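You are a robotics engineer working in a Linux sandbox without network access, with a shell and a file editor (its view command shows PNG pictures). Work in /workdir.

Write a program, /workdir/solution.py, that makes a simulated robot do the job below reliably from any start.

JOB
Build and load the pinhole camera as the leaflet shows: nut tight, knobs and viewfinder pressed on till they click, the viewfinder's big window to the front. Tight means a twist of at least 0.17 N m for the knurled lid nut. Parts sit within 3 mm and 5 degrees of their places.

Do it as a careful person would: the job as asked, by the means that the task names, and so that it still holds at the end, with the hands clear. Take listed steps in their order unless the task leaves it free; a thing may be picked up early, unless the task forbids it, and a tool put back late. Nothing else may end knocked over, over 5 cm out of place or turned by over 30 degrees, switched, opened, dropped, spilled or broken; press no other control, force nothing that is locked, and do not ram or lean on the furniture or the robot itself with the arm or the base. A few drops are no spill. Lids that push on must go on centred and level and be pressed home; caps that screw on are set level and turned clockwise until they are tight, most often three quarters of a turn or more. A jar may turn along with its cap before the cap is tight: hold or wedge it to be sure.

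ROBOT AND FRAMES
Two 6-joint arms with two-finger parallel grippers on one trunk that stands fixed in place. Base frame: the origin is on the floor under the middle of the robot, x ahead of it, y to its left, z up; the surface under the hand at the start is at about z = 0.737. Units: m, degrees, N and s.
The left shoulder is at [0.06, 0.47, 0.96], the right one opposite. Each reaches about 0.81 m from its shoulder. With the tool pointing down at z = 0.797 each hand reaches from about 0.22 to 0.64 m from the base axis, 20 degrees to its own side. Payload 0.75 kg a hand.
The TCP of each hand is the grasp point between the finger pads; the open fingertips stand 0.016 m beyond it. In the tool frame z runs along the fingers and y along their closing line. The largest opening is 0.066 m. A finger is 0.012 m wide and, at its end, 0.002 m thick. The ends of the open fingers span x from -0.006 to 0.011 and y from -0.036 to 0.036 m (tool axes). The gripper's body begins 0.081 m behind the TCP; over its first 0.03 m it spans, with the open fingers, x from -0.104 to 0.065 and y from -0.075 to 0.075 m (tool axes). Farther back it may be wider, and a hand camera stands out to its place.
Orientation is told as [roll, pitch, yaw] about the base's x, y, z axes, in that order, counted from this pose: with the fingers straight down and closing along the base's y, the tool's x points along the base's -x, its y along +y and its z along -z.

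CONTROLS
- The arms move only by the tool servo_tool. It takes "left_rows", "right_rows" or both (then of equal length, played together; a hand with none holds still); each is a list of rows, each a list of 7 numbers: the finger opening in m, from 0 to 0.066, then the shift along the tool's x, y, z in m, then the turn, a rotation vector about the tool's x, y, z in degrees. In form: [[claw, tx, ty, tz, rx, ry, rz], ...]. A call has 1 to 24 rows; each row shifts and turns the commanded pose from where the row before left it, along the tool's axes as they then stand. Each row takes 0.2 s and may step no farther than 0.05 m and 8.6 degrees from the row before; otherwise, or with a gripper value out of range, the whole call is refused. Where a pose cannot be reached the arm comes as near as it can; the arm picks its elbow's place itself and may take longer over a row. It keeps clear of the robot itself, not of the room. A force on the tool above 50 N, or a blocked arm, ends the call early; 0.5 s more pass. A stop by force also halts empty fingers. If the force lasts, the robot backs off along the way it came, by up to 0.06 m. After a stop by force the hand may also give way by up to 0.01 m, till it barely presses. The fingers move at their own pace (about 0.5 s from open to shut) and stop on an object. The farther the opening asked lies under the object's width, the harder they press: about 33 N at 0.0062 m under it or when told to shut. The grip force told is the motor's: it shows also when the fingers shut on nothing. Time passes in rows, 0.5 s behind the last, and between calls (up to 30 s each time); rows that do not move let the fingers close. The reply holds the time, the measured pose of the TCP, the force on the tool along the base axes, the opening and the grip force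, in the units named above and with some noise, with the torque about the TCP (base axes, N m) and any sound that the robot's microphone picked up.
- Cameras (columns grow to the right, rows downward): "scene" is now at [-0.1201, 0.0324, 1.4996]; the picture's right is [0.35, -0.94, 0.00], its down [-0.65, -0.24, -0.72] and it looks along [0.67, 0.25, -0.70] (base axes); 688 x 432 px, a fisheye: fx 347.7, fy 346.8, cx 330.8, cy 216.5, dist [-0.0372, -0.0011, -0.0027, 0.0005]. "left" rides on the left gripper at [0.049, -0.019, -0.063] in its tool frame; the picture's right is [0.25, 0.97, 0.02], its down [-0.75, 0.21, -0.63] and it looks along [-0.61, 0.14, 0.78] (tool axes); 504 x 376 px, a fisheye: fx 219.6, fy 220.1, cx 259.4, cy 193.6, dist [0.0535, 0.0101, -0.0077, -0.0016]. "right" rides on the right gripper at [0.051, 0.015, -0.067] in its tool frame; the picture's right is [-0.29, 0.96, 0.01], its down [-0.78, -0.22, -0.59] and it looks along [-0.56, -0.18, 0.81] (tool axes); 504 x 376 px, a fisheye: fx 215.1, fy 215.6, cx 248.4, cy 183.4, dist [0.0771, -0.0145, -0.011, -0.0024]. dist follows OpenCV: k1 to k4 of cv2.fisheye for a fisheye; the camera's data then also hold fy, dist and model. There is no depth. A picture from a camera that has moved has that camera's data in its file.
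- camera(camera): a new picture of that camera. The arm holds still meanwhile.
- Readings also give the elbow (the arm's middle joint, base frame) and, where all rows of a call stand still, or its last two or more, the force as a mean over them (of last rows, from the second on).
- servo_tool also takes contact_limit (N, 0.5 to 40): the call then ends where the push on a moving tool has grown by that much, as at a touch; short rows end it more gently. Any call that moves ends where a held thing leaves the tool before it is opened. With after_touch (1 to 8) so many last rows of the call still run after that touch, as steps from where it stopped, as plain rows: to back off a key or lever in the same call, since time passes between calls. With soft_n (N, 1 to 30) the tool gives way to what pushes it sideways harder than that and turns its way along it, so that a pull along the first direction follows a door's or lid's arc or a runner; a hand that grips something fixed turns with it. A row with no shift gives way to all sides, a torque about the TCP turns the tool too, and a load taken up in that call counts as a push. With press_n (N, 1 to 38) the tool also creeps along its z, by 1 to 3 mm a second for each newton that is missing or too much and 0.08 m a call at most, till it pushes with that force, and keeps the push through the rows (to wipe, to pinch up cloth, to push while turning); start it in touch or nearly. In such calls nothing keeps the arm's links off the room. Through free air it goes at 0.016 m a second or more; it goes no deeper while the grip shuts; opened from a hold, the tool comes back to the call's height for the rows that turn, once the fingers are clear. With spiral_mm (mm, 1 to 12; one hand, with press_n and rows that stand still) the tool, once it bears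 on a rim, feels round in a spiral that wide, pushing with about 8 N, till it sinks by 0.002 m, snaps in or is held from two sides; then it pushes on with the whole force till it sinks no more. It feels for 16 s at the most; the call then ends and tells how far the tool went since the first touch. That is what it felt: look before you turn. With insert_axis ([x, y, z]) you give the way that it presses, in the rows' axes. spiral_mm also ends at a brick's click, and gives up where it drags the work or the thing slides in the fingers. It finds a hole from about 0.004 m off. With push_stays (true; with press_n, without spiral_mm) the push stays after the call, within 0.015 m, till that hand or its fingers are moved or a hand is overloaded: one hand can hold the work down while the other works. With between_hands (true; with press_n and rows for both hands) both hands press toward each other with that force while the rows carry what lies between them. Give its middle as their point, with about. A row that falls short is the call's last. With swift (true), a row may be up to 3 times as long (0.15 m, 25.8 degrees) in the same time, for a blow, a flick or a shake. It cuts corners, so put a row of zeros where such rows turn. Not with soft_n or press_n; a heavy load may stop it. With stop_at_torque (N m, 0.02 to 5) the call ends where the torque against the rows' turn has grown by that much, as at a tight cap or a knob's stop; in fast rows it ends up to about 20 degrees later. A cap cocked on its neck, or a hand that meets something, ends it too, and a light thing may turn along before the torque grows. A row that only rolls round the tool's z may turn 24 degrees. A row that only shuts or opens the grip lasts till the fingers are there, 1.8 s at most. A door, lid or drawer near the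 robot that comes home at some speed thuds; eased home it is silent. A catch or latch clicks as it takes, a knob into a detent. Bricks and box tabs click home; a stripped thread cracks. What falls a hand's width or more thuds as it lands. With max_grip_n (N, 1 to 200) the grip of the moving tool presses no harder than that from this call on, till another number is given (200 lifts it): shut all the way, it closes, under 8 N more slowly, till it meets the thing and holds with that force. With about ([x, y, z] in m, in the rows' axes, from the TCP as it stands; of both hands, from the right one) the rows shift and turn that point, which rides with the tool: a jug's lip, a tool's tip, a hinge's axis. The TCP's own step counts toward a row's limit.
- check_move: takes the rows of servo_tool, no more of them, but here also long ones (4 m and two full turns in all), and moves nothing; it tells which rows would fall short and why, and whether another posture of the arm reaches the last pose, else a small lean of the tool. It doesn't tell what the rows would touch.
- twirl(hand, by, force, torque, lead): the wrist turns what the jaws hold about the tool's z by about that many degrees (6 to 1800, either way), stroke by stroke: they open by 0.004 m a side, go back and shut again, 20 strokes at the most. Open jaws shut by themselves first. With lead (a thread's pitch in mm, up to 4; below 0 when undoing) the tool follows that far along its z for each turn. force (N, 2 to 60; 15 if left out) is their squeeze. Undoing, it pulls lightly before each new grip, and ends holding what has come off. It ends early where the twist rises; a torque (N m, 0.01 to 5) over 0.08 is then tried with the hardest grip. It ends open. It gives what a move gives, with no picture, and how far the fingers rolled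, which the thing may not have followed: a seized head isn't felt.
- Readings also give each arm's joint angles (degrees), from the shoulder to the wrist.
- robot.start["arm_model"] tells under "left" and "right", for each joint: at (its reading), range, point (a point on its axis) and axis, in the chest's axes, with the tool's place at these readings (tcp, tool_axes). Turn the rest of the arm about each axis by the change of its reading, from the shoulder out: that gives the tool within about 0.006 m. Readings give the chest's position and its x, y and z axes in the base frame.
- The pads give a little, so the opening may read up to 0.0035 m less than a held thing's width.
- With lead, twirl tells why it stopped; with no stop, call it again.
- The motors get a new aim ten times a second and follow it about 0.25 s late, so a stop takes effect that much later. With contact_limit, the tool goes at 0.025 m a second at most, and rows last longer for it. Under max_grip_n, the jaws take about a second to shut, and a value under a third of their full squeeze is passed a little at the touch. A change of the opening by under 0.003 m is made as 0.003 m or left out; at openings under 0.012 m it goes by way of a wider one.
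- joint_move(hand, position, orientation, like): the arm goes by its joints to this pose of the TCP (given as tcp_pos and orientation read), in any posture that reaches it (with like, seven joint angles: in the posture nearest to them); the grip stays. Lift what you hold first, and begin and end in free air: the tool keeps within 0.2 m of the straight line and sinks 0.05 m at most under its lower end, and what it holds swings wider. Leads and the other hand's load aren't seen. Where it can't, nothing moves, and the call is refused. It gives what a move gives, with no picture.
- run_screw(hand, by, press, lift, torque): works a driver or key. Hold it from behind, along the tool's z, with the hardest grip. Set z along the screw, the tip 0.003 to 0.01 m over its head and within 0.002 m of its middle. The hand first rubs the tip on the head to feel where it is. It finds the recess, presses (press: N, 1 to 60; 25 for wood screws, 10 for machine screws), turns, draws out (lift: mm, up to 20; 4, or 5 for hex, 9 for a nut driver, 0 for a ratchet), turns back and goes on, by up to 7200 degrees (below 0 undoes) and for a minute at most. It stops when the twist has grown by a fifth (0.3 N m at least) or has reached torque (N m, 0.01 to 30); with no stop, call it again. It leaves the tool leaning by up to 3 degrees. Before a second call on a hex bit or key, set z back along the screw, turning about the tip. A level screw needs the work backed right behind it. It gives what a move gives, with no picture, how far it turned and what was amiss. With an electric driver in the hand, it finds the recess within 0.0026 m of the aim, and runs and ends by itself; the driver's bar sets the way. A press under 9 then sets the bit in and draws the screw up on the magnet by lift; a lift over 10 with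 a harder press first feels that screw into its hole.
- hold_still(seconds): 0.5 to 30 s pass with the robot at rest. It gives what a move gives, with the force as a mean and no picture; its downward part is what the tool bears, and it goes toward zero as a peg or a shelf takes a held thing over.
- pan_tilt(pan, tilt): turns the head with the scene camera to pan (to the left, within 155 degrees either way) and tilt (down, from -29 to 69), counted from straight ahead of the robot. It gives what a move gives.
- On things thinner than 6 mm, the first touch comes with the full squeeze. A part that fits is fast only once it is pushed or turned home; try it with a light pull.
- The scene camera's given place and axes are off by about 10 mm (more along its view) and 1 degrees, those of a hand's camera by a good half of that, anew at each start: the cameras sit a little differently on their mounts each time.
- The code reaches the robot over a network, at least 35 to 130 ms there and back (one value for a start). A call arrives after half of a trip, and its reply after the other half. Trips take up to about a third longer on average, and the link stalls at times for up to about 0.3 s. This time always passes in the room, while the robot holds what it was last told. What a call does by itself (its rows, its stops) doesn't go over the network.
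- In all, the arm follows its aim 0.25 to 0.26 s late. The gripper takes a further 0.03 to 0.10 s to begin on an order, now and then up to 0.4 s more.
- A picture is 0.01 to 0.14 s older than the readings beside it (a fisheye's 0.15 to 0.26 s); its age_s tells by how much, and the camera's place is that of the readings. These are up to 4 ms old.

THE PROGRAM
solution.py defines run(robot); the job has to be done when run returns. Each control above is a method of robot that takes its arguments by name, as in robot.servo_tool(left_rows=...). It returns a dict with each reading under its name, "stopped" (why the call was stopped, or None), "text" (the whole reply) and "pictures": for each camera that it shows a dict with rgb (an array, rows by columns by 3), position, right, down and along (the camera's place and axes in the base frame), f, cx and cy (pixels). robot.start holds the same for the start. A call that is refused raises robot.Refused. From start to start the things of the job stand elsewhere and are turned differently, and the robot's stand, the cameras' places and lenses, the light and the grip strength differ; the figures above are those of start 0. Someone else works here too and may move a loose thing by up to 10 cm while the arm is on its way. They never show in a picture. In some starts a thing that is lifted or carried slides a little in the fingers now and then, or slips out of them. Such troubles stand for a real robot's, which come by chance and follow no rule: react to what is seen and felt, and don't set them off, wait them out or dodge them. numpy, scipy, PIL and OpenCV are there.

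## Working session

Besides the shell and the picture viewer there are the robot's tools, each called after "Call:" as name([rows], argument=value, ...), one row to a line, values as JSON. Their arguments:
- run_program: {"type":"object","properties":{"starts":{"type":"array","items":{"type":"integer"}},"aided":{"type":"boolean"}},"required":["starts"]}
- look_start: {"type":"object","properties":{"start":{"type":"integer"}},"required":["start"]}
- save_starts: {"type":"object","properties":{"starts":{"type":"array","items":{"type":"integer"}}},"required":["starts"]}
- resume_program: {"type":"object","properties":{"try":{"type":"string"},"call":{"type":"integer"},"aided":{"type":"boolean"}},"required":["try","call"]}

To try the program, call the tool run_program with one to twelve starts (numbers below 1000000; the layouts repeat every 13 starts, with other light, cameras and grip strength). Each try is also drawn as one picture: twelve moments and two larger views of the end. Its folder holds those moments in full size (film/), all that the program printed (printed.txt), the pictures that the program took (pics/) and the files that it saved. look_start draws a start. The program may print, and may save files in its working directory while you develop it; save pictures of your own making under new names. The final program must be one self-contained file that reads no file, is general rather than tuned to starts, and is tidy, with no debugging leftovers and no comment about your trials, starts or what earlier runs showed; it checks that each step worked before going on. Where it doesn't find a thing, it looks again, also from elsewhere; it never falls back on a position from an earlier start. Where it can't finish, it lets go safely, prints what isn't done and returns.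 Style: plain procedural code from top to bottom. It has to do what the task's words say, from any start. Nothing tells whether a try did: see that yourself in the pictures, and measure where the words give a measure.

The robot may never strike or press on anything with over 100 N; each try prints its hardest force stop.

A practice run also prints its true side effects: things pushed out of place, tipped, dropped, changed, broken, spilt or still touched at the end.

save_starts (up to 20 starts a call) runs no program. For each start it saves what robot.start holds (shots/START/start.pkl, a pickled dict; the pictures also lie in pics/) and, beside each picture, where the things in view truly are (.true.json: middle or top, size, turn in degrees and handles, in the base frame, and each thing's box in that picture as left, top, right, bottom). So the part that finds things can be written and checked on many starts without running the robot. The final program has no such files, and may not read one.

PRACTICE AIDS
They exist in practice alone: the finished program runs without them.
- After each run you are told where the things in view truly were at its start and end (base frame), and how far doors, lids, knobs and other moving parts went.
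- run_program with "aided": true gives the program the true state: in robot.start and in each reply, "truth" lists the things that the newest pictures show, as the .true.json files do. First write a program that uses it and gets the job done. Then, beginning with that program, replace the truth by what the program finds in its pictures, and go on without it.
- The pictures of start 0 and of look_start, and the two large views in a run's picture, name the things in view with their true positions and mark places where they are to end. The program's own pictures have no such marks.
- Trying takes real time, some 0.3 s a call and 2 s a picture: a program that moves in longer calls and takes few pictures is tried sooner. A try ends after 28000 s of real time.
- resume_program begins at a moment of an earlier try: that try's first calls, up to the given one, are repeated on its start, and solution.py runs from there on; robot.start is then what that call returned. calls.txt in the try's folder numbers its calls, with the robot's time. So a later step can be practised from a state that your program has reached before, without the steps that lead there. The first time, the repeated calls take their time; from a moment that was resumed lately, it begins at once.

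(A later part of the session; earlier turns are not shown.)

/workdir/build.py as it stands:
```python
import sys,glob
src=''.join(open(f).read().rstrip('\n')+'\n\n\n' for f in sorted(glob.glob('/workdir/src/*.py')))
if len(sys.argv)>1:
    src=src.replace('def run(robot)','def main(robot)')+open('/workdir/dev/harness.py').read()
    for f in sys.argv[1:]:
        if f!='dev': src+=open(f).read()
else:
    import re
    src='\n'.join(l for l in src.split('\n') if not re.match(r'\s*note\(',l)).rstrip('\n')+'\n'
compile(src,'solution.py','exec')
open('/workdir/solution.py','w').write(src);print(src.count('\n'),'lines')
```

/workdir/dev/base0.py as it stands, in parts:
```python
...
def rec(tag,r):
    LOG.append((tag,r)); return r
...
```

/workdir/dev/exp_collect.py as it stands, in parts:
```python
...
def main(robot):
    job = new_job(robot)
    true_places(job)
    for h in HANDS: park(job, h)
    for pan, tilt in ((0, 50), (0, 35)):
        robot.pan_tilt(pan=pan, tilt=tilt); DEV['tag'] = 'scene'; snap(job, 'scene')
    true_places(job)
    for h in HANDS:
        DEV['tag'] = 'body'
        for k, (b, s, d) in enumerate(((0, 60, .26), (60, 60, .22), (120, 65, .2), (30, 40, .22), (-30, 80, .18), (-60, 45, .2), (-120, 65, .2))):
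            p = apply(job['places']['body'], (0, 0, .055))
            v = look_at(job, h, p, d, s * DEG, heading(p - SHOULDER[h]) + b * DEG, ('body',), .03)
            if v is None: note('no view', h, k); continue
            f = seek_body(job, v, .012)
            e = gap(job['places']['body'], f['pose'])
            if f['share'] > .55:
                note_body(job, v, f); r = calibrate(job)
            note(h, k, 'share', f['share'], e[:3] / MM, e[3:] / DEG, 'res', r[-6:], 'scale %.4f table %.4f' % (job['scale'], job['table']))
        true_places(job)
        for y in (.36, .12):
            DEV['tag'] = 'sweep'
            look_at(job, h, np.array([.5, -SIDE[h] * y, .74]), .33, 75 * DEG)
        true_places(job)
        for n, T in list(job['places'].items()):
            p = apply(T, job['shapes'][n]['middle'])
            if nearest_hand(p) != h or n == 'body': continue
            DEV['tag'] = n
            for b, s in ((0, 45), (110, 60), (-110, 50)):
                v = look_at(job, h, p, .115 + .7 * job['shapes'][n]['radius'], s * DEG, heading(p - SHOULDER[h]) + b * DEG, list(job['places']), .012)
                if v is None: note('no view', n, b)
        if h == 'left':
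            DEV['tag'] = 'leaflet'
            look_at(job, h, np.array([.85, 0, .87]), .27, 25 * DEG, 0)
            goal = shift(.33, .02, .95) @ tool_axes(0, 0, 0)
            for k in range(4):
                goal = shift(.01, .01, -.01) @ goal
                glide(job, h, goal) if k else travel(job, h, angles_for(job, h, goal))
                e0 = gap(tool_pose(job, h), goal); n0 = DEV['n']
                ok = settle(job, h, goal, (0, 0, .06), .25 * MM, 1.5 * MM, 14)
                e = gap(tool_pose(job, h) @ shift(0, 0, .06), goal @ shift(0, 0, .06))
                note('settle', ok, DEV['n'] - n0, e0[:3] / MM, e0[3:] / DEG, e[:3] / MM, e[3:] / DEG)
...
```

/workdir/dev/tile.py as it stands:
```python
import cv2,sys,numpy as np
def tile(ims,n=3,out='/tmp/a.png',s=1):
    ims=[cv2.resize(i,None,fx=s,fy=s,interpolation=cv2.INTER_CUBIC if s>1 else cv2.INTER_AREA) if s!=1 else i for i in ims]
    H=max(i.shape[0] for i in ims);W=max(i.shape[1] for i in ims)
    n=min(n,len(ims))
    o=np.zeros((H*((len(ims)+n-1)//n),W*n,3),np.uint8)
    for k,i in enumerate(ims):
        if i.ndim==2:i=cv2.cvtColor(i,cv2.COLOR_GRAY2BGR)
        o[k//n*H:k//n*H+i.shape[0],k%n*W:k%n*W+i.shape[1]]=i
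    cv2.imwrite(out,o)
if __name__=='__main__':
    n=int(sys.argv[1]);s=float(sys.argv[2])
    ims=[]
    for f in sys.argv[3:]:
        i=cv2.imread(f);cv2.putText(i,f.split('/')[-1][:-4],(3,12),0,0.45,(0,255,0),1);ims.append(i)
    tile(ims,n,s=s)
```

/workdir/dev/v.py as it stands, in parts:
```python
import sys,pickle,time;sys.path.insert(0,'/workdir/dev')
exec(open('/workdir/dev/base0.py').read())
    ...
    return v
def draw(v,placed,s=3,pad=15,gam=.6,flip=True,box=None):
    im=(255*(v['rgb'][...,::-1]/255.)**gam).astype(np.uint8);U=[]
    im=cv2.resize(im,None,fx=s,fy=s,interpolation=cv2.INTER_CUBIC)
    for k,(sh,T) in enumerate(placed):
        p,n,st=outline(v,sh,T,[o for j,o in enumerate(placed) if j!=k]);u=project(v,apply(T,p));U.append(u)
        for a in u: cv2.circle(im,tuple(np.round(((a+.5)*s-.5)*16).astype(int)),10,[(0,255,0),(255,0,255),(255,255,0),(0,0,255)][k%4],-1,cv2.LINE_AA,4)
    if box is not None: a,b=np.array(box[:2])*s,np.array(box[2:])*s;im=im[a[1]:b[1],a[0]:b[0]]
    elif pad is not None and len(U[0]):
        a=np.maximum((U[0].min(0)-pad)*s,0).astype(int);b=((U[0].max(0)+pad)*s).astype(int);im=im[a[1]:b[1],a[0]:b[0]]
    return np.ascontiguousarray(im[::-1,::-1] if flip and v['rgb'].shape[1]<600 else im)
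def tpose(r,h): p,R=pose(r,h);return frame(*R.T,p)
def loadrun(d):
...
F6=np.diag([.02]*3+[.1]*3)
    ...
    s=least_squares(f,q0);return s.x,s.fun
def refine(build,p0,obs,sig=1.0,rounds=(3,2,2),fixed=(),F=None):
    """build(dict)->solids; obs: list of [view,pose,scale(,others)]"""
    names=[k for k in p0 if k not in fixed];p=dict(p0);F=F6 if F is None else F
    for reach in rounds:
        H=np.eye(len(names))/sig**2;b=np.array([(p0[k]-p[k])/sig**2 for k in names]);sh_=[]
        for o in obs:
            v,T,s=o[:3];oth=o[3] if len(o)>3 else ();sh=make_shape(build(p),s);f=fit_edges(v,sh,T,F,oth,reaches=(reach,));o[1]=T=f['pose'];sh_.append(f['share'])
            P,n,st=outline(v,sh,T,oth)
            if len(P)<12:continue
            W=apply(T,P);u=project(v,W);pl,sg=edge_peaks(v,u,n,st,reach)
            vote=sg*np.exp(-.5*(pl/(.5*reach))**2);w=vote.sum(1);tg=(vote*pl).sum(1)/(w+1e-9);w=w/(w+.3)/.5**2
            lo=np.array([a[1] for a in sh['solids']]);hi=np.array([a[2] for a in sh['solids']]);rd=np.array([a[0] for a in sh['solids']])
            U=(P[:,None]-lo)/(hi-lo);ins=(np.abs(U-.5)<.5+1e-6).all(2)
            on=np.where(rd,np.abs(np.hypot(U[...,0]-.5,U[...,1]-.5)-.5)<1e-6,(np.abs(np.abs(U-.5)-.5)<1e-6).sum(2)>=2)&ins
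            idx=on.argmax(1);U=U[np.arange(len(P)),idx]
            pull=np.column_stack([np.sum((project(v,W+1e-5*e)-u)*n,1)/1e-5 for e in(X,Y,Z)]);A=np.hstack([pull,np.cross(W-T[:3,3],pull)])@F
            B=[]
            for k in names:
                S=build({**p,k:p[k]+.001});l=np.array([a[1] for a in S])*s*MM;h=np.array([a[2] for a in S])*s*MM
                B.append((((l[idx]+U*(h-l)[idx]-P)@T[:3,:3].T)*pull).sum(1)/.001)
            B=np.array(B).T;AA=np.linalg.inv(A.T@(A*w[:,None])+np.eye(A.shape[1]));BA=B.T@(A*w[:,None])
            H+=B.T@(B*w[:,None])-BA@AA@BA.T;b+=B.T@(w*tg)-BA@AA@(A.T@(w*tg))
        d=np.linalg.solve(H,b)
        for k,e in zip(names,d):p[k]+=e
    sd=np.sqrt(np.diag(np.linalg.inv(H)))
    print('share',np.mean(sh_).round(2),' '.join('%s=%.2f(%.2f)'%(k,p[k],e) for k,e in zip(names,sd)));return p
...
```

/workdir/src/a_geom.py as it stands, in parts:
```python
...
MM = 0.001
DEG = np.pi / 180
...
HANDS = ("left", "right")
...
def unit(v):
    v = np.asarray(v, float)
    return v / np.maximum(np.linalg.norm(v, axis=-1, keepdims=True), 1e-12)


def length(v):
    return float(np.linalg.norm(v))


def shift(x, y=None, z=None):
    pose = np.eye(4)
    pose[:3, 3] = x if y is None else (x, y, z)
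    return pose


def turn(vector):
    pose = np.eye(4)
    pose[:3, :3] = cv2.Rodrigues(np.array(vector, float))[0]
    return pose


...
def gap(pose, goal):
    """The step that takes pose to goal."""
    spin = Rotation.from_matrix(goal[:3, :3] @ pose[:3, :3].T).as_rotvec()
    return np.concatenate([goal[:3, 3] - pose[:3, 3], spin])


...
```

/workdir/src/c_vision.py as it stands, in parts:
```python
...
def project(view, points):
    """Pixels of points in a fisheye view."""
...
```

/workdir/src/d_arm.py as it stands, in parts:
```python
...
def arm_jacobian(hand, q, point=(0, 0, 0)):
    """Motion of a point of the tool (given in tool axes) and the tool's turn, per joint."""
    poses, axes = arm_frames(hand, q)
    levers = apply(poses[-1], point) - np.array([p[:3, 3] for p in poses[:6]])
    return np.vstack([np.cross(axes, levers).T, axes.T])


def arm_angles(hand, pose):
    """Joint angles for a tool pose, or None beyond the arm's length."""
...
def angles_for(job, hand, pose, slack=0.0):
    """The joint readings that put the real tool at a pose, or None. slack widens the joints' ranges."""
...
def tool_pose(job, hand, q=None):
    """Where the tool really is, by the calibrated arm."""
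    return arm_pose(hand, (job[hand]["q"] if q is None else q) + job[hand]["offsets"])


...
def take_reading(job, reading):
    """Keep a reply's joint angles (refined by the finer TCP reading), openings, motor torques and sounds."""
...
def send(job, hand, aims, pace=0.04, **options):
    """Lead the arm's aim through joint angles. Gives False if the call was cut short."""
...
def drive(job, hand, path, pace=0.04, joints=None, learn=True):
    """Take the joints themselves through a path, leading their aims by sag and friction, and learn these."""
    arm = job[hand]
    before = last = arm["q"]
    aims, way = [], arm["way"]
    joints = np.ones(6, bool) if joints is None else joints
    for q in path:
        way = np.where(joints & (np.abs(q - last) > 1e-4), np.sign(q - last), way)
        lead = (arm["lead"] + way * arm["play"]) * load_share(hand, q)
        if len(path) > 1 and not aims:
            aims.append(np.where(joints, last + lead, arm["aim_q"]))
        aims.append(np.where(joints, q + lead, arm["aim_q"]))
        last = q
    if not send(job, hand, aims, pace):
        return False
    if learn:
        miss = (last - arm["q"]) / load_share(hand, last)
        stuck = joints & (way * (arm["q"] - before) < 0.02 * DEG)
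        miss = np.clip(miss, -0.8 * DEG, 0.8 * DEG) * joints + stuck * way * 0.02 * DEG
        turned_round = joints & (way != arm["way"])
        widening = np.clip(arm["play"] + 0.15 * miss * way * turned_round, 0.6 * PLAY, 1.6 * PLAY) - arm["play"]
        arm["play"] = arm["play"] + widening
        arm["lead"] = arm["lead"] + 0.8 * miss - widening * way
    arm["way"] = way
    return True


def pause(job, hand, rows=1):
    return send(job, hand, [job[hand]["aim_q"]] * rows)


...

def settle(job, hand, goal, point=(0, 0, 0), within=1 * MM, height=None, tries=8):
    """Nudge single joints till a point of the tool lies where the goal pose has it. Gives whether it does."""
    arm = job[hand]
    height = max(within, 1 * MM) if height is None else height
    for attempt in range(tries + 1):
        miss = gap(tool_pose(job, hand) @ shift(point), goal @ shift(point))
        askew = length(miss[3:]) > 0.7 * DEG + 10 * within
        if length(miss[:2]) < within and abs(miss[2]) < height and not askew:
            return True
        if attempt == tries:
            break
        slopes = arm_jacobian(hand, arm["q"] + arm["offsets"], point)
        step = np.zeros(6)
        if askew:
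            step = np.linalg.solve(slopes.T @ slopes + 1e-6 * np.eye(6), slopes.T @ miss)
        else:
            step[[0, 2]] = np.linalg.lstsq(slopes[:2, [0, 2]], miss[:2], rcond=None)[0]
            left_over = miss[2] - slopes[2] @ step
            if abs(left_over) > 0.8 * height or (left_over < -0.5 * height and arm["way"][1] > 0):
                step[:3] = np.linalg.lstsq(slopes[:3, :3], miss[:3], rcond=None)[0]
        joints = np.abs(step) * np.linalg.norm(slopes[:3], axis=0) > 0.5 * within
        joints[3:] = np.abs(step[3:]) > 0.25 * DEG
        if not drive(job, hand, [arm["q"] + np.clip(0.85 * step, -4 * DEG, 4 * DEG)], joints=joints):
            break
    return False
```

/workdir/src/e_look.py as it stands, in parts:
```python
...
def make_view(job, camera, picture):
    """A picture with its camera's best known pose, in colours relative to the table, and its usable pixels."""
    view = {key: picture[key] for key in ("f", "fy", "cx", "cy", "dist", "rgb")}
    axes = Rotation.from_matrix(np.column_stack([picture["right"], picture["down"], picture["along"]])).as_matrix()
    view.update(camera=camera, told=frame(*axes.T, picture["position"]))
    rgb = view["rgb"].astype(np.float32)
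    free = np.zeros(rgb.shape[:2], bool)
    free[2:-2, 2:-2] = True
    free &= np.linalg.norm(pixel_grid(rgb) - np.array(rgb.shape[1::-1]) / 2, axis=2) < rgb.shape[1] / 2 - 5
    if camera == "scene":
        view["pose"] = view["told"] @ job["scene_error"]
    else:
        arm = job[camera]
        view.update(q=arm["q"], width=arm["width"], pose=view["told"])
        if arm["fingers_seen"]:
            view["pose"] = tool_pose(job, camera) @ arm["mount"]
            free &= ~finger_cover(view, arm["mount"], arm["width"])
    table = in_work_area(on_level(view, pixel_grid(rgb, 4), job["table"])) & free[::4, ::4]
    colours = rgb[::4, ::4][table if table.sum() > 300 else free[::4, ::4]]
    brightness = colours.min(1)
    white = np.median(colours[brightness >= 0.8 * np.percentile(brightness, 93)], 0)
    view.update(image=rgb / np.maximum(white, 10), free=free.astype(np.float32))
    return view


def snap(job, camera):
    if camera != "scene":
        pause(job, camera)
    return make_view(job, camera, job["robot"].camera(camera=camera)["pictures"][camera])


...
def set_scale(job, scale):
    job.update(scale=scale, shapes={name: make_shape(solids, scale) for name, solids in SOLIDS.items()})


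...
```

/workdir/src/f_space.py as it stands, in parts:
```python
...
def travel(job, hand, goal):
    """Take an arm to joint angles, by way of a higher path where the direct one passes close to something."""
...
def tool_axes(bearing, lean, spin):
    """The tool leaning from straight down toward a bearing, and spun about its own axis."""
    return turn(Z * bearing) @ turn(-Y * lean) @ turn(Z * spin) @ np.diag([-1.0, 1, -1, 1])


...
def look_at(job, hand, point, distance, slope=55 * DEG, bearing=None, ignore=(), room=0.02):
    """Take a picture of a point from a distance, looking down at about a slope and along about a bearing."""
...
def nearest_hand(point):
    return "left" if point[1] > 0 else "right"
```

Call:
run_program(starts=[1], aided=true)

```text
start 1: the program ran to its end; ended at 409 s after 242 calls; force stops 0; side effects: none; picture: runs/012_start1/film.png
truly, at the start (base frame, m): pinhole camera body middle [0.374, 0.069, 0.785], turned -111.0 degrees; film roll middle [0.61, 0.034, 0.771], turned -104.0 degrees; empty spool middle [0.424, -0.004, 0.771], turned 93.0 degrees; frame mask middle [0.632, 0.28, 0.776], turned 83.0 degrees; pinhole plate middle [0.586, 0.286, 0.776], turned -97.0 degrees; shutter slide middle [0.542, 0.292, 0.778], turned -98.0 degrees; camera lid middle [0.652, -0.403, 0.747], turned -11.0 degrees; winding knob middle [0.577, -0.236, 0.758], turned 46.0 degrees; winding knob middle [0.569, -0.28, 0.758], turned 76.0 degrees; viewfinder middle [0.578, 0.203, 0.75], turned -105.0 degrees; slide holder middle [0.588, 0.286, 0.748], turned -97.0 degrees; knob holder middle [0.573, -0.258, 0.749], turned -100.0 degrees
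truly, at the end (base frame, m): pinhole camera body middle [0.374, 0.069, 0.785], turned -111.0 degrees; film roll middle [0.61, 0.034, 0.771], turned -104.0 degrees; empty spool middle [0.424, -0.004, 0.771], turned 93.0 degrees; frame mask middle [0.632, 0.28, 0.776], turned 83.0 degrees; pinhole plate middle [0.586, 0.286, 0.776], turned -97.0 degrees; shutter slide middle [0.542, 0.292, 0.778], turned -98.0 degrees; camera lid middle [0.652, -0.403, 0.747], turned -11.0 degrees; knurled lid nut middle [0.498, -0.026, 0.746], turned 40.0 degrees; viewfinder middle [0.578, 0.203, 0.75], turned -105.0 degrees
```

```bash
cd /workdir && cat runs/012_start1/notes.txt runs/012_start1/printed.txt; ls runs/012_start1/pics | grep png | tr '\n' ' '
cat > dev/w.py <<'E'
import sys,glob,pickle,time,json,os;sys.path.insert(0,'/workdir/dev')
for f in sorted(glob.glob('/workdir/src/*.py')): exec(compile(open(f).read(),f,'exec'))
_mv=make_view
exec(open('/workdir/dev/harness.py').read())
make_view=_mv
def note(*a): print(' '.join(('%.3g' % x if isinstance(x, float) else str(x)) for x in a))
from tile import tile
_s=open('/workdir/dev/v.py').read()
exec(_s[_s.index('def draw'):_s.index('def tpose')]+_s[_s.index('def refine'):]);F6=np.diag([.02]*3+[.1]*3)
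def load(d):
    if not os.path.isdir(d): d=sorted(glob.glob('/workdir/runs/'+d.replace('_','_start')))[-1]
    D=pickle.load(open(d+'/dev.pkl','rb'));D['dir']=d;return D
def jobat(D,rec,final=False):
    job=copy.deepcopy(rec['job'])
    if final:
        last=D['views'][-1]['job']
        for h in HANDS:
            for k in('offsets','mount','fingers_seen'):job[h][k]=last[h][k]
        for k in('table','scale','scene_error'):job[k]=last[k]
    set_scale(job,job['scale']);return job
def getview(D,rec,final=False):
    if isinstance(rec,int): rec=[r for r in D['views'] if r['n']>=rec][0]
    job=jobat(D,rec,final)
    rgb=np.ascontiguousarray(cv2.imread('%s/pics/%03d_%s.png'%(D['dir'],rec['n'],rec['camera']))[...,::-1])
    v=make_view(job,rec['camera'],{**rec['picture'],'rgb':rgb});v.update(n=rec['n'],tag=rec['tag'],truth=rec['truth'])
    return job,v
def pic(v,gam=.6,label=None,flip=True):
    im=(255*(v['rgb'][...,::-1]/255.)**gam).astype(np.uint8)
    if flip and v['camera']!='scene':im=im[::-1,::-1]
    im=im.copy();cv2.putText(im,label or '%s %s'%(v['n'],v['tag']),(3,14),0,.5,(0,255,0),1);return im
def virt(v,target,half,n=300,gam=.6,label=None,asp=1):
    p=v['pose'][:3,3];a=unit(np.array(target)-p);r=unit(np.cross(a,Z));d=np.cross(a,r)
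    u,w=np.meshgrid(np.linspace(-half,half,n),np.linspace(-half*asp,half*asp,int(n*asp)))
    uv=project(v,np.array(target)+u[...,None]*r+w[...,None]*d).astype(np.float32)
    im=cv2.remap(np.ascontiguousarray(v['image'][...,::-1]),uv[...,0],uv[...,1],cv2.INTER_CUBIC)
    im=(255*np.clip(im*.85,0,1)**gam).astype(np.uint8)
    if label:cv2.putText(im,label,(3,14),0,.45,(0,120,0),1)
    return im
E
cat > /tmp/t.py <<'E'
exec(open('/workdir/dev/w.py').read())
D=load('012_1')
tile([pic(getview(D,r)[1]) for r in D['views'][2:]],9,s=.3)
E
python3 /tmp/t.py
```

```text
9 left 0 share 0.884 [-8.75  3.14  0.8 ] [-1.82  3.62  5.68] res [ 0.    0.   -0.    0.01 -0.02 -0.04] scale 1.0032 table 0.7429
12 left 1 share 0.866 [ 1.58 -0.6   3.94] [-0.13 -1.05  0.07] res [-0.05  0.37 -0.25 -0.13 -0.76  0.  ] scale 1.0008 table 0.7405
15 left 2 share 0.832 [-1.14 -0.27 -0.07] [-0.14  0.34 -0.02] res [0.12 0.12 0.06 0.26 0.38 0.43] scale 1.0023 table 0.7387
18 left 3 share 0.899 [-0.97 -1.76  0.54] [-0.17  0.23 -0.21] res [-1.17  0.58  0.55  0.56 -0.36 -0.75] scale 0.9963 table 0.7426
21 left 4 share 0.887 [ 0.14  1.26 -0.99] [0.18 0.08 0.02] res [ 1.82 -0.54  0.64  0.46  0.38  0.  ] scale 0.9989 table 0.7419
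24 left 5 share 0.839 [-1.22 -0.33 -0.62] [-0.38  0.61 -0.34] res [-0.88 -1.56  0.6  -3.45 -0.28 -0.47] scale 1.0028 table 0.7402
27 left 6 share 0.834 [-0.57 -0.57 -0.12] [-0.33  0.5  -0.05] res [ 0.07 -0.97  0.16 -1.91  1.05  2.1 ] scale 1.0039 table 0.7400
112 settle False 14 [ 1.36  2.63 -3.32] [ 1.12 -0.52  0.1 ] [-0.55 -1.06 -1.18] [-0.01  0.09  0.06]
124 settle True 11 [ 0.54  1.54 -1.98] [ 0.   -0.01  0.14] [-0.11  0.13 -0.57] [ 0.32 -0.03 -0.11]
130 settle True 5 [-1.32  2.43  0.63] [0.2  0.44 0.1 ] [ 0.01  0.15 -1.2 ] [0.19 0.44 0.11]
145 settle False 14 [-0.46 -0.37  0.4 ] [ 0.18 -0.08 -0.1 ] [-0.2   0.27 -2.1 ] [0.51 0.03 0.  ]
149 right 0 share 0.727 [-10.91 -11.23  -5.99] [-0.64  0.07  2.54] res [-0.04 -0.03  0.03 -0.03  0.12  0.23] scale 1.0040 table 0.7399
152 right 1 share 0.784 [0.1  0.58 1.17] [-0.36 -1.2  -0.07] res [ 0.59  0.81 -0.33  1.03  0.42 -1.62] scale 1.0004 table 0.7407
155 right 2 share 0.809 [ 0.45 -1.04  0.56] [-0.42 -0.29  0.25] res [ 0.58  0.56 -0.46  0.8   1.75 -0.24] scale 0.9995 table 0.7409
158 right 3 share 0.786 [ 0.69 -0.08  0.23] [-0.17 -0.17  0.02] res [-0.33  0.5   0.01  0.32 -0.49 -1.06] scale 0.9993 table 0.7411
161 right 4 share 0.854 [-0.35 -0.06  0.17] [0.27 0.32 0.19] res [ 0.36 -0.01 -0.51 -1.31 -0.63 -0.84] scale 0.9986 table 0.7414
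165 right 5 share 0.814 [-0.62 -0.14 -0.4 ] [ 0.25 -0.16 -0.21] res [-1.6  -0.36 -0.39 -1.19 -0.74  1.85] scale 0.9990 table 0.7407
168 right 6 share 0.878 [ 0.19 -0.72 -0.  ] [-0.2  -0.42  0.02] res [-1.21 -0.13  0.3  -2.16  1.71  0.58] scale 0.9984 table 0.7411
242 true [0.374, 0.069, 0.785] [0.151, 0.064, 0.091] [0.739, 0.831] [376.39  69.31 785.35] {'name': 'camera leaflet', 'centre': [0.853, -0.054, 0.865], 'size': [0.396, 0.182, 0.25], 'yaw': -98.0, 'tilt': 0, 'foot_top_z': [0.74, 0.99]}
242 cpu 11.9
000_left.png 000_right.png 000_scene.png 005_scene.png 007_scene.png 010_left.png 014_left.png 018_left.png 022_left.png 025_left.png 029_left.png 032_left.png 036_left.png 039_left.png 043_left.png 047_left.png 050_left.png 055_left.png 060_left.png 064_left.png 069_left.png 073_left.png 077_left.png 082_left.png 086_left.png 089_left.png 094_left.png 098_left.png 103_left.png 106_left.png 110_left.png 113_left.png 118_left.png 175_right.png 178_right.png 181_right.png 185_right.png 188_right.png 193_right.png 196_right.png 199_right.png 202_right.png 206_right.png 210_right.png 215_right.png 218_right.png 221_right.png 225_right.png 229_right.png 233_right.png 237_right.png 242_right.png 246_right.png 251_right.png 255_right.png 259_right.png 264_right.png 268_right.png 273_right.png 277_right.png [ WARN:0@0.271] global loadsave.cpp:275 findDecoder imread_('/workdir/runs/012_start1/pics/004_scene.png'): can't open/read file: check file path/integrity
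Traceback (most recent call last):
  File "/tmp/t.py", line 3, in <module>
    tile([pic(getview(D,r)[1]) for r in D['views'][2:]],9,s=.3)
              ~~~~~~~^^^^^
  File "<string>", line 24, in getview
TypeError: 'NoneType' object is not subscriptable
```

View /tmp/a.png

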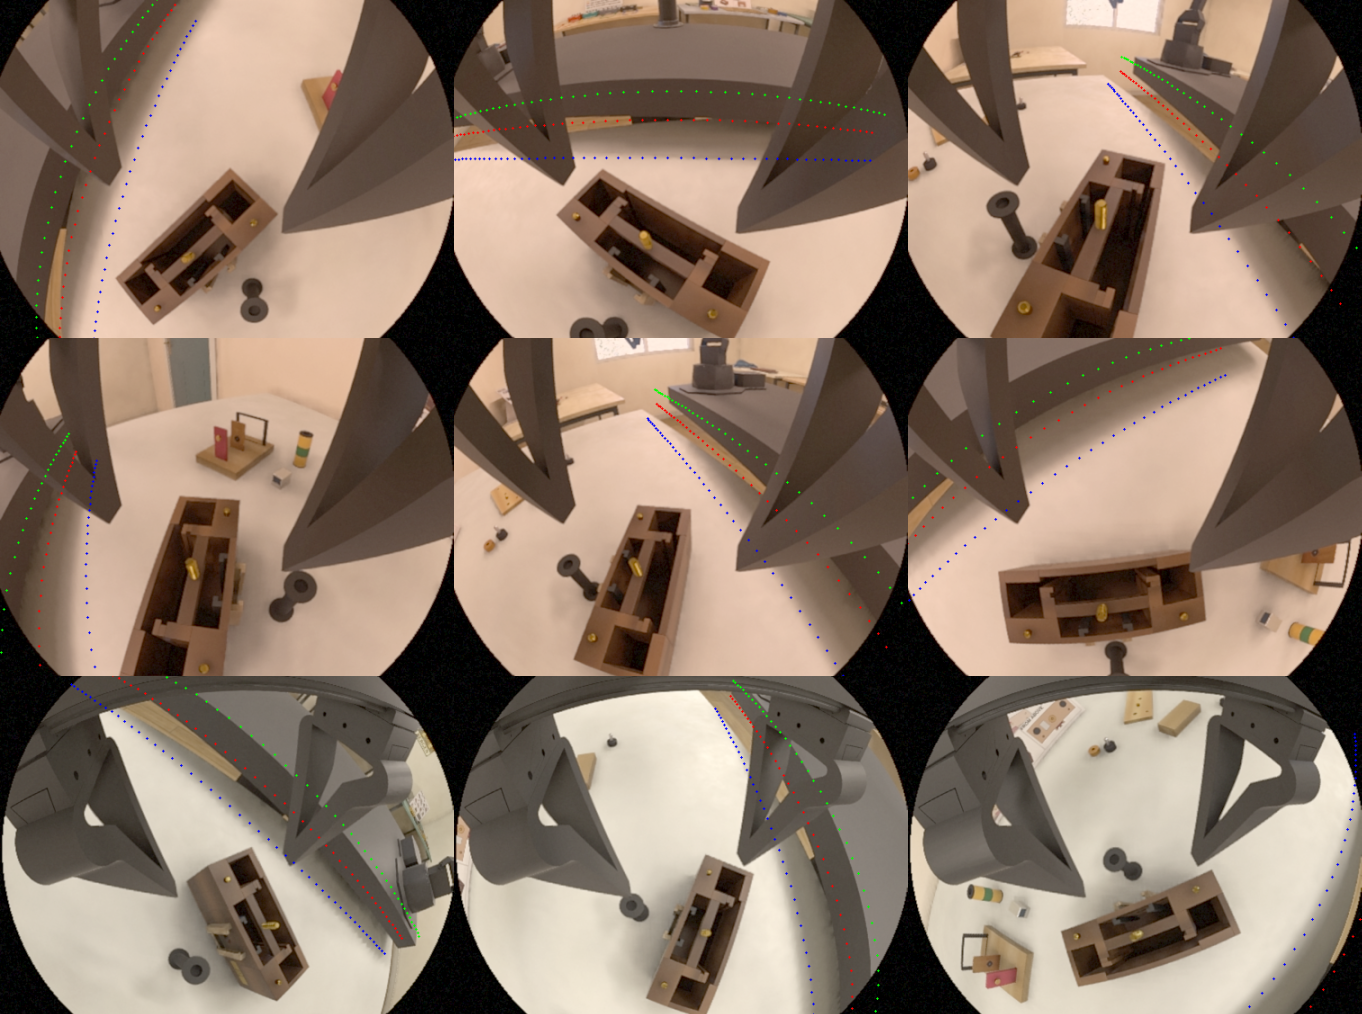

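```bash
cd /workdir && python3 - <<'E'
s=open('dev/w.py').read()
s=s.replace("D['dir']=d;return D","""D['dir']=d
    for c in('left','right','scene'):
        fs=sorted(glob.glob(d+'/pics/*_%s.png'%c),key=lambda f:int(os.path.basename(f).split('_')[0]));k=0
        for r in D['views']:
            if r['camera']==c:
                if r['n']>0:k+=1
                r['file']=fs[k] if k<len(fs) else None
    return D""")
s=s.replace("'%s/pics/%03d_%s.png'%(D['dir'],rec['n'],rec['camera'])","rec['file']")
s+="if os.path.exists('/tmp/a.png'):os.remove('/tmp/a.png')\n"
open('dev/w.py','w').write(s)
E
python3 /tmp/t.py
```

```text
(no output)
```

View /tmp/a.png

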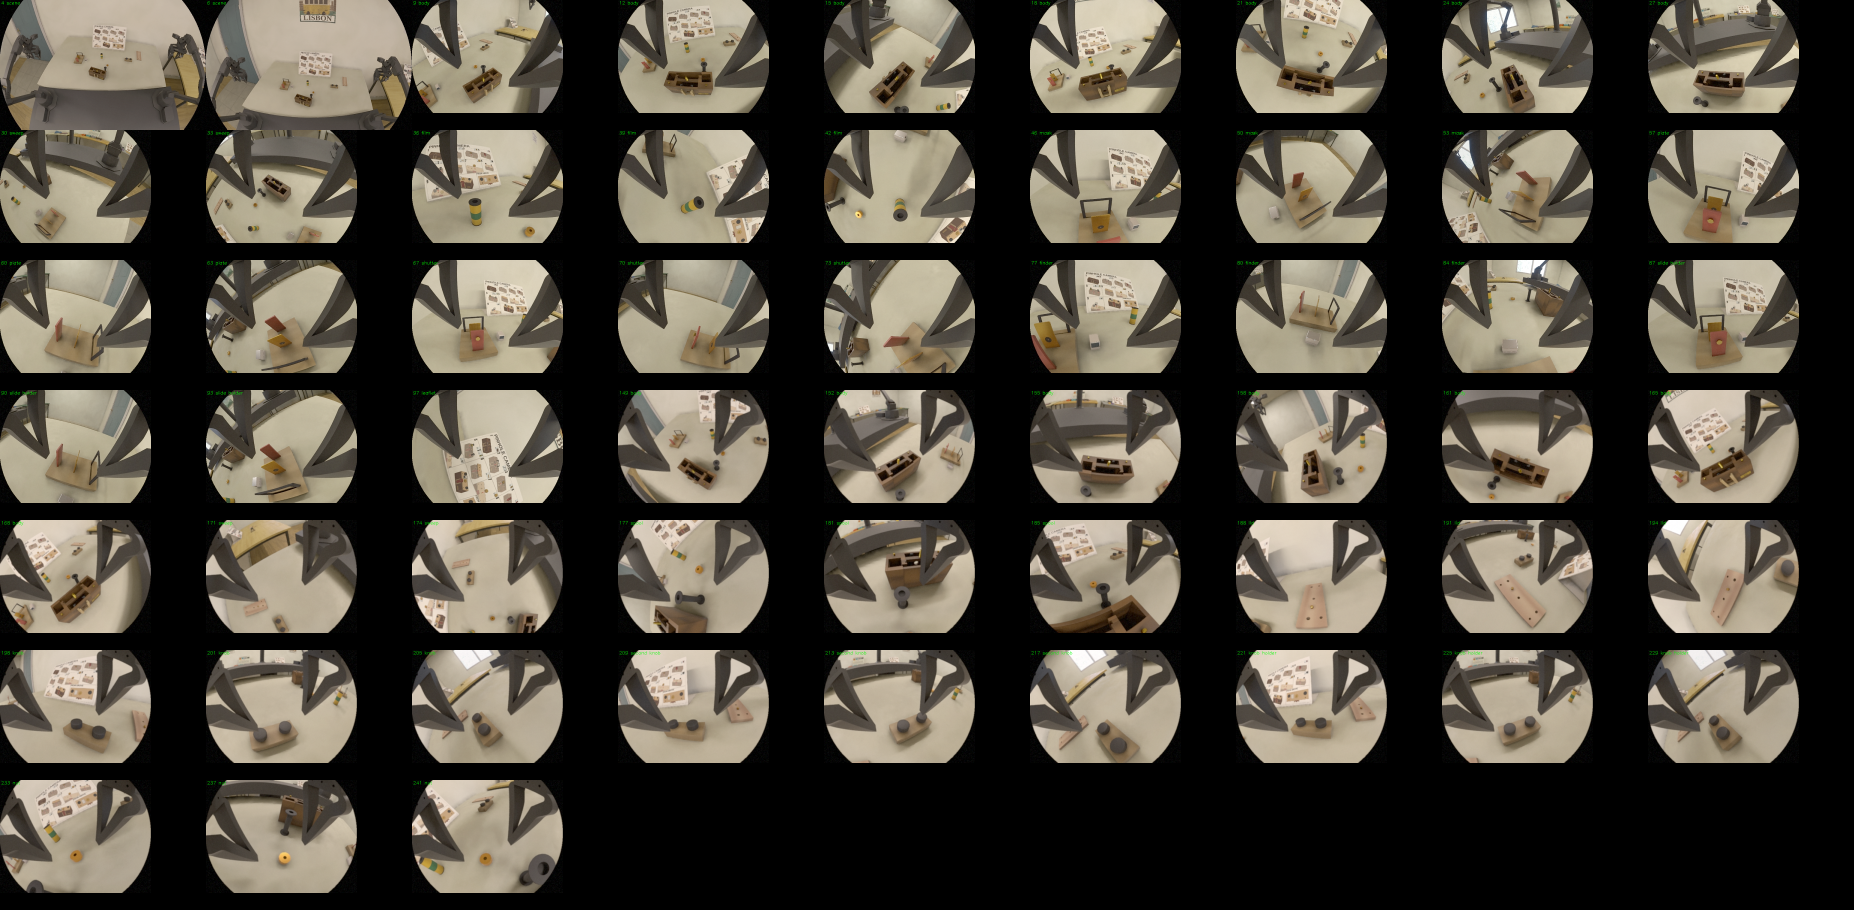

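```bash
cd /workdir && cat > /tmp/t.py <<'E'
exec(open('/workdir/dev/w.py').read())
D=load('012_1');h='left'
job=jobat(D,[r for r in D['views'] if r['n']==97][0]);aim=job[h]['aim']
for n,name,kw,r in D['calls'][97:146]:
    for row in kw['left_rows']:aim=aim@shift(row[1:4])@turn(np.array(row[4:])*DEG)
    q0=job[h]['q'];take_reading(job,r);q=job[h]['q'];a=arm_angles(h,aim)
    da=a-a0 if n>98 else a*0;a0=a
    print(n,len(kw['left_rows']),'da',da/DEG,'dq',(q-q0)/DEG,'lead',(a-q)/DEG)
E
python3 /tmp/t.py | sed 's/  */ /g; s/-0\. /0 /g; s/ 0\. / 0 /g'
```

```text
98 11 da [0. 0 0. 0 0. 0.] dq [ 22.29 -15.04 12.35 11.12 62. -14.6 ] lead [ 0.04 -2.76 -0.03 0.12 0.38 -0.4 ]
99 1 da [ 0.08 2.69 0.11 -0.72 0 0.39] dq [ 0.11 -0.11 1.03 -0.3 0.07 -0.02] lead [ 0.01 0.04 -0.96 -0.3 0.32 0.01]
100 1 da [-0.01 0.29 -1.54 -0.52 0.01 0.24] dq [-0.02 0.64 -1.48 -0.61 0.22 0.05] lead [ 0.03 -0.32 -1.01 -0.21 0.11 0.2 ]
101 1 da [-0.26 -2.76 1.15 0 -0.01 0 ] dq [-0.04 -0.55 0.49 -0.13 -0.06 0.28] lead [-0.19 -2.52 -0.35 -0.08 0.16 -0.08]
102 1 da [ 0.26 2.69 0.13 0 -0.02 0.01] dq [ 0.05 0.02 0.68 -0.03 -0.19 0.02] lead [ 0.01 0.14 -0.9 -0.05 0.34 -0.08]
103 1 da [ 0.01 0.11 -1.05 0 0.03 -0.01] dq [-0.01 0.59 -0.89 0.03 0.21 0 ] lead [ 0.04 -0.34 -1.06 -0.08 0.16 -0.09]
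104 1 da [ 0.02 -2.76 0.8 0 -0.01 -0.01] dq [-0.03 -0.45 -0.04 0.04 -0.05 -0.01] lead [ 0.1 -2.65 -0.23 -0.12 0.19 -0.09]
105 1 da [ 0.04 -0.01 0.33 0 -0.01 0.01] dq [-0.01 -0.28 0.54 0 0. -0.04] lead [ 0.14 -2.37 -0.43 -0.13 0.18 -0.04]
106 1 da [ 0.04 2.57 -0.85 0 0.01 -0.01] dq [ 0.1 0.11 0.04 -0.14 0.05 0.12] lead [ 0.09 0.09 -1.33 0.02 0.14 -0.17]
107 1 da [0 0.24 -0.21 0 0.01 0.01] dq [ 0.03 0.42 -0.11 0 -0.06 0.01] lead [ 0.05 -0.08 -1.43 0.01 0.21 -0.17]
108 1 da [-0.18 -0.02 -0.05 0 -0.01 0 ] dq [-0.01 0.12 -0.32 0.03 0.06 0 ] lead [-0.12 -0.22 -1.16 -0.02 0.13 -0.18]
109 1 da [-0.04 -2.62 0.89 0 0 0. ] dq [-0.02 -0.22 0.01 0 0.07 -0.01] lead [-0.14 -2.63 -0.28 -0.02 0.07 -0.17]
110 1 da [-0.03 0 0.08 0 0. 0.01] dq [0 -0.01 -0.01 0 0.02 0 ] lead [-0.17 -2.61 -0.19 -0.02 0.06 -0.16]
111 1 da [-0.03 -0.01 0.1 0 0 -0.01] dq [-0.03 -0.02 -0.02 0 0.03 -0.12] lead [-0.17 -2.6 -0.06 -0.02 0.03 -0.05]
112 1 da [0 0.01 0.08 0 0 -0.01] dq [-0.09 -0.19 0.39 -0.03 -0.11 -0.1 ] lead [-0.09 -2.4 -0.37 0.01 0.14 0.04]
113 3 da [-1.54 -0.41 2.55 0.28 -2.52 -1.55] dq [-1.31 -0.01 1.79 0.09 -1.73 -1.41] lead [-0.31 -2.81 0.39 0.2 -0.64 -0.1 ]
114 1 da [-0.1 0.01 0.01 0 0.01 -0.02] dq [-0.14 -0.09 0.32 0 -0.34 -0.07] lead [-0.28 -2.7 0.08 0.2 -0.3 -0.05]
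115 1 da [ 0.01 -0.01 0.21 0 -0.02 0.01] dq [-0.12 0.02 -0.04 0.03 -0.13 -0.02] lead [-0.15 -2.74 0.32 0.17 -0.18 -0.03]
116 1 da [ 0.17 0.01 0.24 0 0.01 0 ] dq [ 0.02 -0.01 0 0.17 -0.02 0.08] lead [ 0 -2.72 0.56 0 -0.14 -0.11]
117 1 da [ 0.01 -0.01 0.29 -0.01 -0.02 0.01] dq [-0.05 0 0.54 0.04 -0.01 -0.06] lead [ 0.05 -2.73 0.31 -0.04 -0.15 -0.04]
118 1 da [-0.04 0 -0.95 0 0.01 0 ] dq [ 0.01 -0.12 0.22 -0.06 -0.16 0.01] lead [ 0 -2.62 -0.86 0.02 0.03 -0.06]
119 1 da [ 0.04 0.01 -0.14 0 0 -0.01] dq [0 0.02 -0.38 0.05 0 0.01] lead [ 0.05 -2.63 -0.62 -0.02 0.02 -0.07]
120 1 da [ 0.03 0 1.05 0 0 0 ] dq [ 0.02 -0.21 0.77 -0.04 -0.21 0 ] lead [ 0.06 -2.42 -0.34 0.01 0.23 -0.07]
121 1 da [ 0.02 0 -0.96 0.01 0.01 0 ] dq [0 0 -0.48 0.01 0.21 0.02] lead [ 0.08 -2.42 -0.82 0.01 0.03 -0.08]
122 1 da [ 0.04 0 -0.1 -0.01 0 0.01] dq [-0.02 -0.02 0.04 0.03 -0.09 -0.01] lead [ 0.13 -2.4 -0.96 -0.03 0.11 -0.06]
123 1 da [ 0.02 0 -0.02 0.01 -0.01 -0.01] dq [ 0.03 0.02 -0.16 -0.02 0.01 0.03] lead [ 0.12 -2.42 -0.82 0 0.1 -0.09]
124 1 da [ 0 0. 0.77 0 0.01 0 ] dq [0 -0.04 0.16 0 -0.08 -0.01] lead [ 0.12 -2.38 -0.21 0 0.19 -0.09]
125 4 da [-1.67 2.21 2. -0.41 -2.5 -1.54] dq [-1.3 0.35 1.56 -0.46 -2.08 -1.43] lead [-0.25 -0.52 0.23 0.04 -0.23 -0.2 ]
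126 1 da [ 0 -2.83 0.57 0 -0.02 0 ] dq [-0.04 -0.63 0.9 0.02 -0.18 -0.04] lead [-0.2 -2.72 -0.1 0.02 -0.07 -0.15]
127 1 da [ 0.28 -0.01 0.09 0 0.01 0.01] dq [ 0.1 -0.13 0.07 -0.02 -0.02 0.11] lead [-0.02 -2.59 -0.09 0.05 -0.04 -0.25]
128 1 da [-0.29 0.01 0.03 0 -0.01 0 ] dq [-0.03 0 -0.01 0.01 0 -0.05] lead [-0.28 -2.59 -0.05 0.03 -0.05 -0.2 ]
129 1 da [-0.04 0 0.01 0 0.03 -0.01] dq [0. 0 0. 0 0. 0.] lead [-0.31 -2.59 -0.03 0.03 -0.02 -0.21]
130 1 da [-0.04 0 0.04 0 0 0.01] dq [-0.03 -0.01 0.01 -0.01 0 -0.02] lead [-0.32 -2.58 0 0.04 -0.02 -0.17]
131 3 da [-1.69 2.62 1.49 0.54 -1.74 -1.63] dq [-1.82 0.34 1.66 0.42 -1.69 -1.69] lead [-0.19 -0.3 -0.18 0.16 -0.07 -0.11]
132 1 da [ 0.26 0 0.02 0 -0.02 0 ] dq [-0.01 0.12 -0.02 0.05 0.01 -0.12] lead [ 0.09 -0.42 -0.15 0.1 -0.1 0.01]
133 1 da [ 0.04 -2.45 0.05 0.01 0 -0.01] dq [-0.07 -0.03 0.04 0.23 -0.19 -0.01] lead [ 0.19 -2.84 -0.13 -0.12 0.09 0.01]
134 1 da [-0.01 -0.19 0.15 -0.01 0.01 0 ] dq [ 0.03 -0.05 0 0.03 0.02 0.02] lead [ 0.16 -2.98 0.02 -0.16 0.08 -0.01]
135 1 da [-0.3 -0.14 0.14 0.01 -0.01 0 ] dq [-0.17 -0.3 0.04 0.05 0 -0.27] lead [ 0.02 -2.83 0.12 -0.21 0.08 0.26]
136 1 da [ 0.3 0.01 0.09 -0.01 0.03 0.01] dq [ 0.03 -0.2 0.35 -0.07 0 0.03] lead [ 0.29 -2.61 -0.14 -0.15 0.11 0.25]
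137 1 da [ 0.06 2.46 -0.81 0 -0.02 0 ] dq [ 0.2 0.38 -0.42 -0.14 0.2 0.25] lead [ 0.15 -0.53 -0.52 0 -0.11 0 ]
138 1 da [-0.26 -0.01 0.61 -0.01 -0.01 0.01] dq [-0.01 0.15 0.06 0.04 0.06 -0.02] lead [-0.11 -0.69 0.03 -0.05 -0.18 0.02]
139 1 da [-0.07 -0.01 -0.72 0.01 0.01 -0.02] dq [-0.02 -0.01 0.02 -0.07 -0.07 0 ] lead [-0.15 -0.68 -0.7 0.02 -0.11 0.01]
140 1 da [ 0.01 0.01 -0.08 0 0.01 0.01] dq [ 0.01 -0.02 -0.3 -0.01 0.17 0.02] lead [-0.16 -0.65 -0.48 0.03 -0.27 0 ]
141 1 da [ 0 -0.01 0.7 0 -0.01 0 ] dq [ 0.01 -0.01 0.08 -0.02 -0.21 0.01] lead [-0.16 -0.64 0.13 0.05 -0.08 0 ]
142 1 da [ 0 0.01 0.12 -0.01 0.01 0.01] dq [ 0.04 0.02 0.35 -0.05 -0.1 0.02] lead [-0.2 -0.65 -0.1 0.09 0.03 -0.01]
143 1 da [ 0.02 -2.41 -0.64 0 -0.01 0 ] dq [-0.17 -0.31 -0.04 0.13 -0.03 -0.18] lead [ 0 -2.75 -0.7 -0.04 0.05 0.17]
144 1 da [ 0.3 0.01 0.69 0 0.01 -0.01] dq [ 0.02 -0.31 0.04 0 0.01 -0.05] lead [ 0.28 -2.43 -0.05 -0.03 0.05 0.21]
145 1 da [ 0.06 2.39 -0.69 0 0 0 ] dq [ 0.1 0.19 0 -0.07 -0.02 0.17] lead [ 0.25 -0.23 -0.74 0.03 0.06 0.03]
146 16 da [-53.05 -69.59 42.96 -3.47 16.42 -57.16] dq [-51.55 -69. 42.56 -3.51 15.85 -55.94] lead [-1.26 -0.82 -0.34 0.08 0.63 -1.19]
```

```bash
cd /workdir && python3 - <<'E'
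s=open('src/d_arm.py').read()
s=s.replace('''    if not send(job, hand, aims, pace):
        return False
    if learn:''','''    if not send(job, hand, aims + [aims[-1]] * 3, pace):
        return False
    if learn:''')
a=s.index('def settle')
s=s[:a]+'''def settle(job, hand, goal, point=(0, 0, 0), within=1 * MM, height=1.5 * MM, tries=10):
    """Nudge the joints, last those of the wrist alone, till a point of the tool lies where the goal pose has it."""
    arm = job[hand]
    for attempt in range(tries + 1):
        miss = gap(tool_pose(job, hand) @ shift(point), goal @ shift(point))
        slopes = arm_jacobian(hand, arm["q"] + arm["offsets"], point)
        step = np.zeros(6)
        step[3:] = np.linalg.lstsq(slopes[[0, 1, 5], 3:], miss[[0, 1, 5]], rcond=0.01)[0]
        rest = miss - slopes @ step
        askew = length(rest[3:]) > 0.7 * DEG + 8 * within
        if length(miss[:2]) < within and abs(miss[2]) < height and abs(miss[5]) < 0.3 * DEG + 12 * within and not askew:
            return True
        if attempt == tries:
            break
        if askew:
            step = np.linalg.solve(slopes.T @ slopes + 1e-6 * np.eye(6), slopes.T @ miss)
        elif abs(rest[2]) > 0.9 * height:
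            step[[1, 3, 4, 5]] = np.linalg.lstsq(slopes[np.ix_([0, 1, 2, 5], [1, 3, 4, 5])], miss[[0, 1, 2, 5]], rcond=0.01)[0]
        joints = np.abs(step) * np.linalg.norm(slopes[:3], axis=0) > np.repeat([0.6 * MM, 0.5 * within], 3)
        joints[5] = abs(step[5]) > 0.2 * DEG
        if not drive(job, hand, [arm["q"] + np.clip(0.85 * step, -4 * DEG, 4 * DEG)], joints=joints):
            break
    return False
'''
open('src/d_arm.py','w').write(s)
s=open('src/e_look.py').read()
s=s.replace('''    if camera != "scene":
        pause(job, camera)
''','')
open('src/e_look.py','w').write(s)
s=open('dev/exp_collect.py').read()
s=s.replace("look_at(job, h, np.array([.85, 0, .87]), .27, 25 * DEG, 0)","travel(job, h, angles_for(job, h, shift(.69, .06, .93) @ tool_axes(-25 * DEG, 45 * DEG, 0))); snap(job, h)")
s=s.replace("if nearest_hand(p) != h or n == 'body'","if nearest_hand(p) != h or n in ('body', 'slide holder')").replace("((0, 50), (0, 35))","((0, 45),)")
s=s.replace(".33, 75 * DEG)",".33, 70 * DEG, 0)")
open('dev/exp_collect.py','w').write(s)
E
python3 build.py dev/exp_collect.py; python3 - <<'E'
exec(open('/workdir/dev/w.py').read())
print(arm_angles('left',shift(.69, .06, .93) @ tool_axes(-25 * DEG, 45 * DEG, 0)))
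print(arm_angles('left',shift(.68, .07, .95) @ tool_axes(-25 * DEG, 50 * DEG, 0))/DEG)
E
sed -i 's/shift(.69, .06, .93) @ tool_axes(-25 \* DEG, 45/shift(.675, .075, .95) @ tool_axes(-25 * DEG, 50/' dev/exp_collect.py; python3 build.py dev/exp_collect.py
```

```text
974 lines
None
[ 34.86  58.5   29.13 -11.03  43.32  14.45]
974 lines
```

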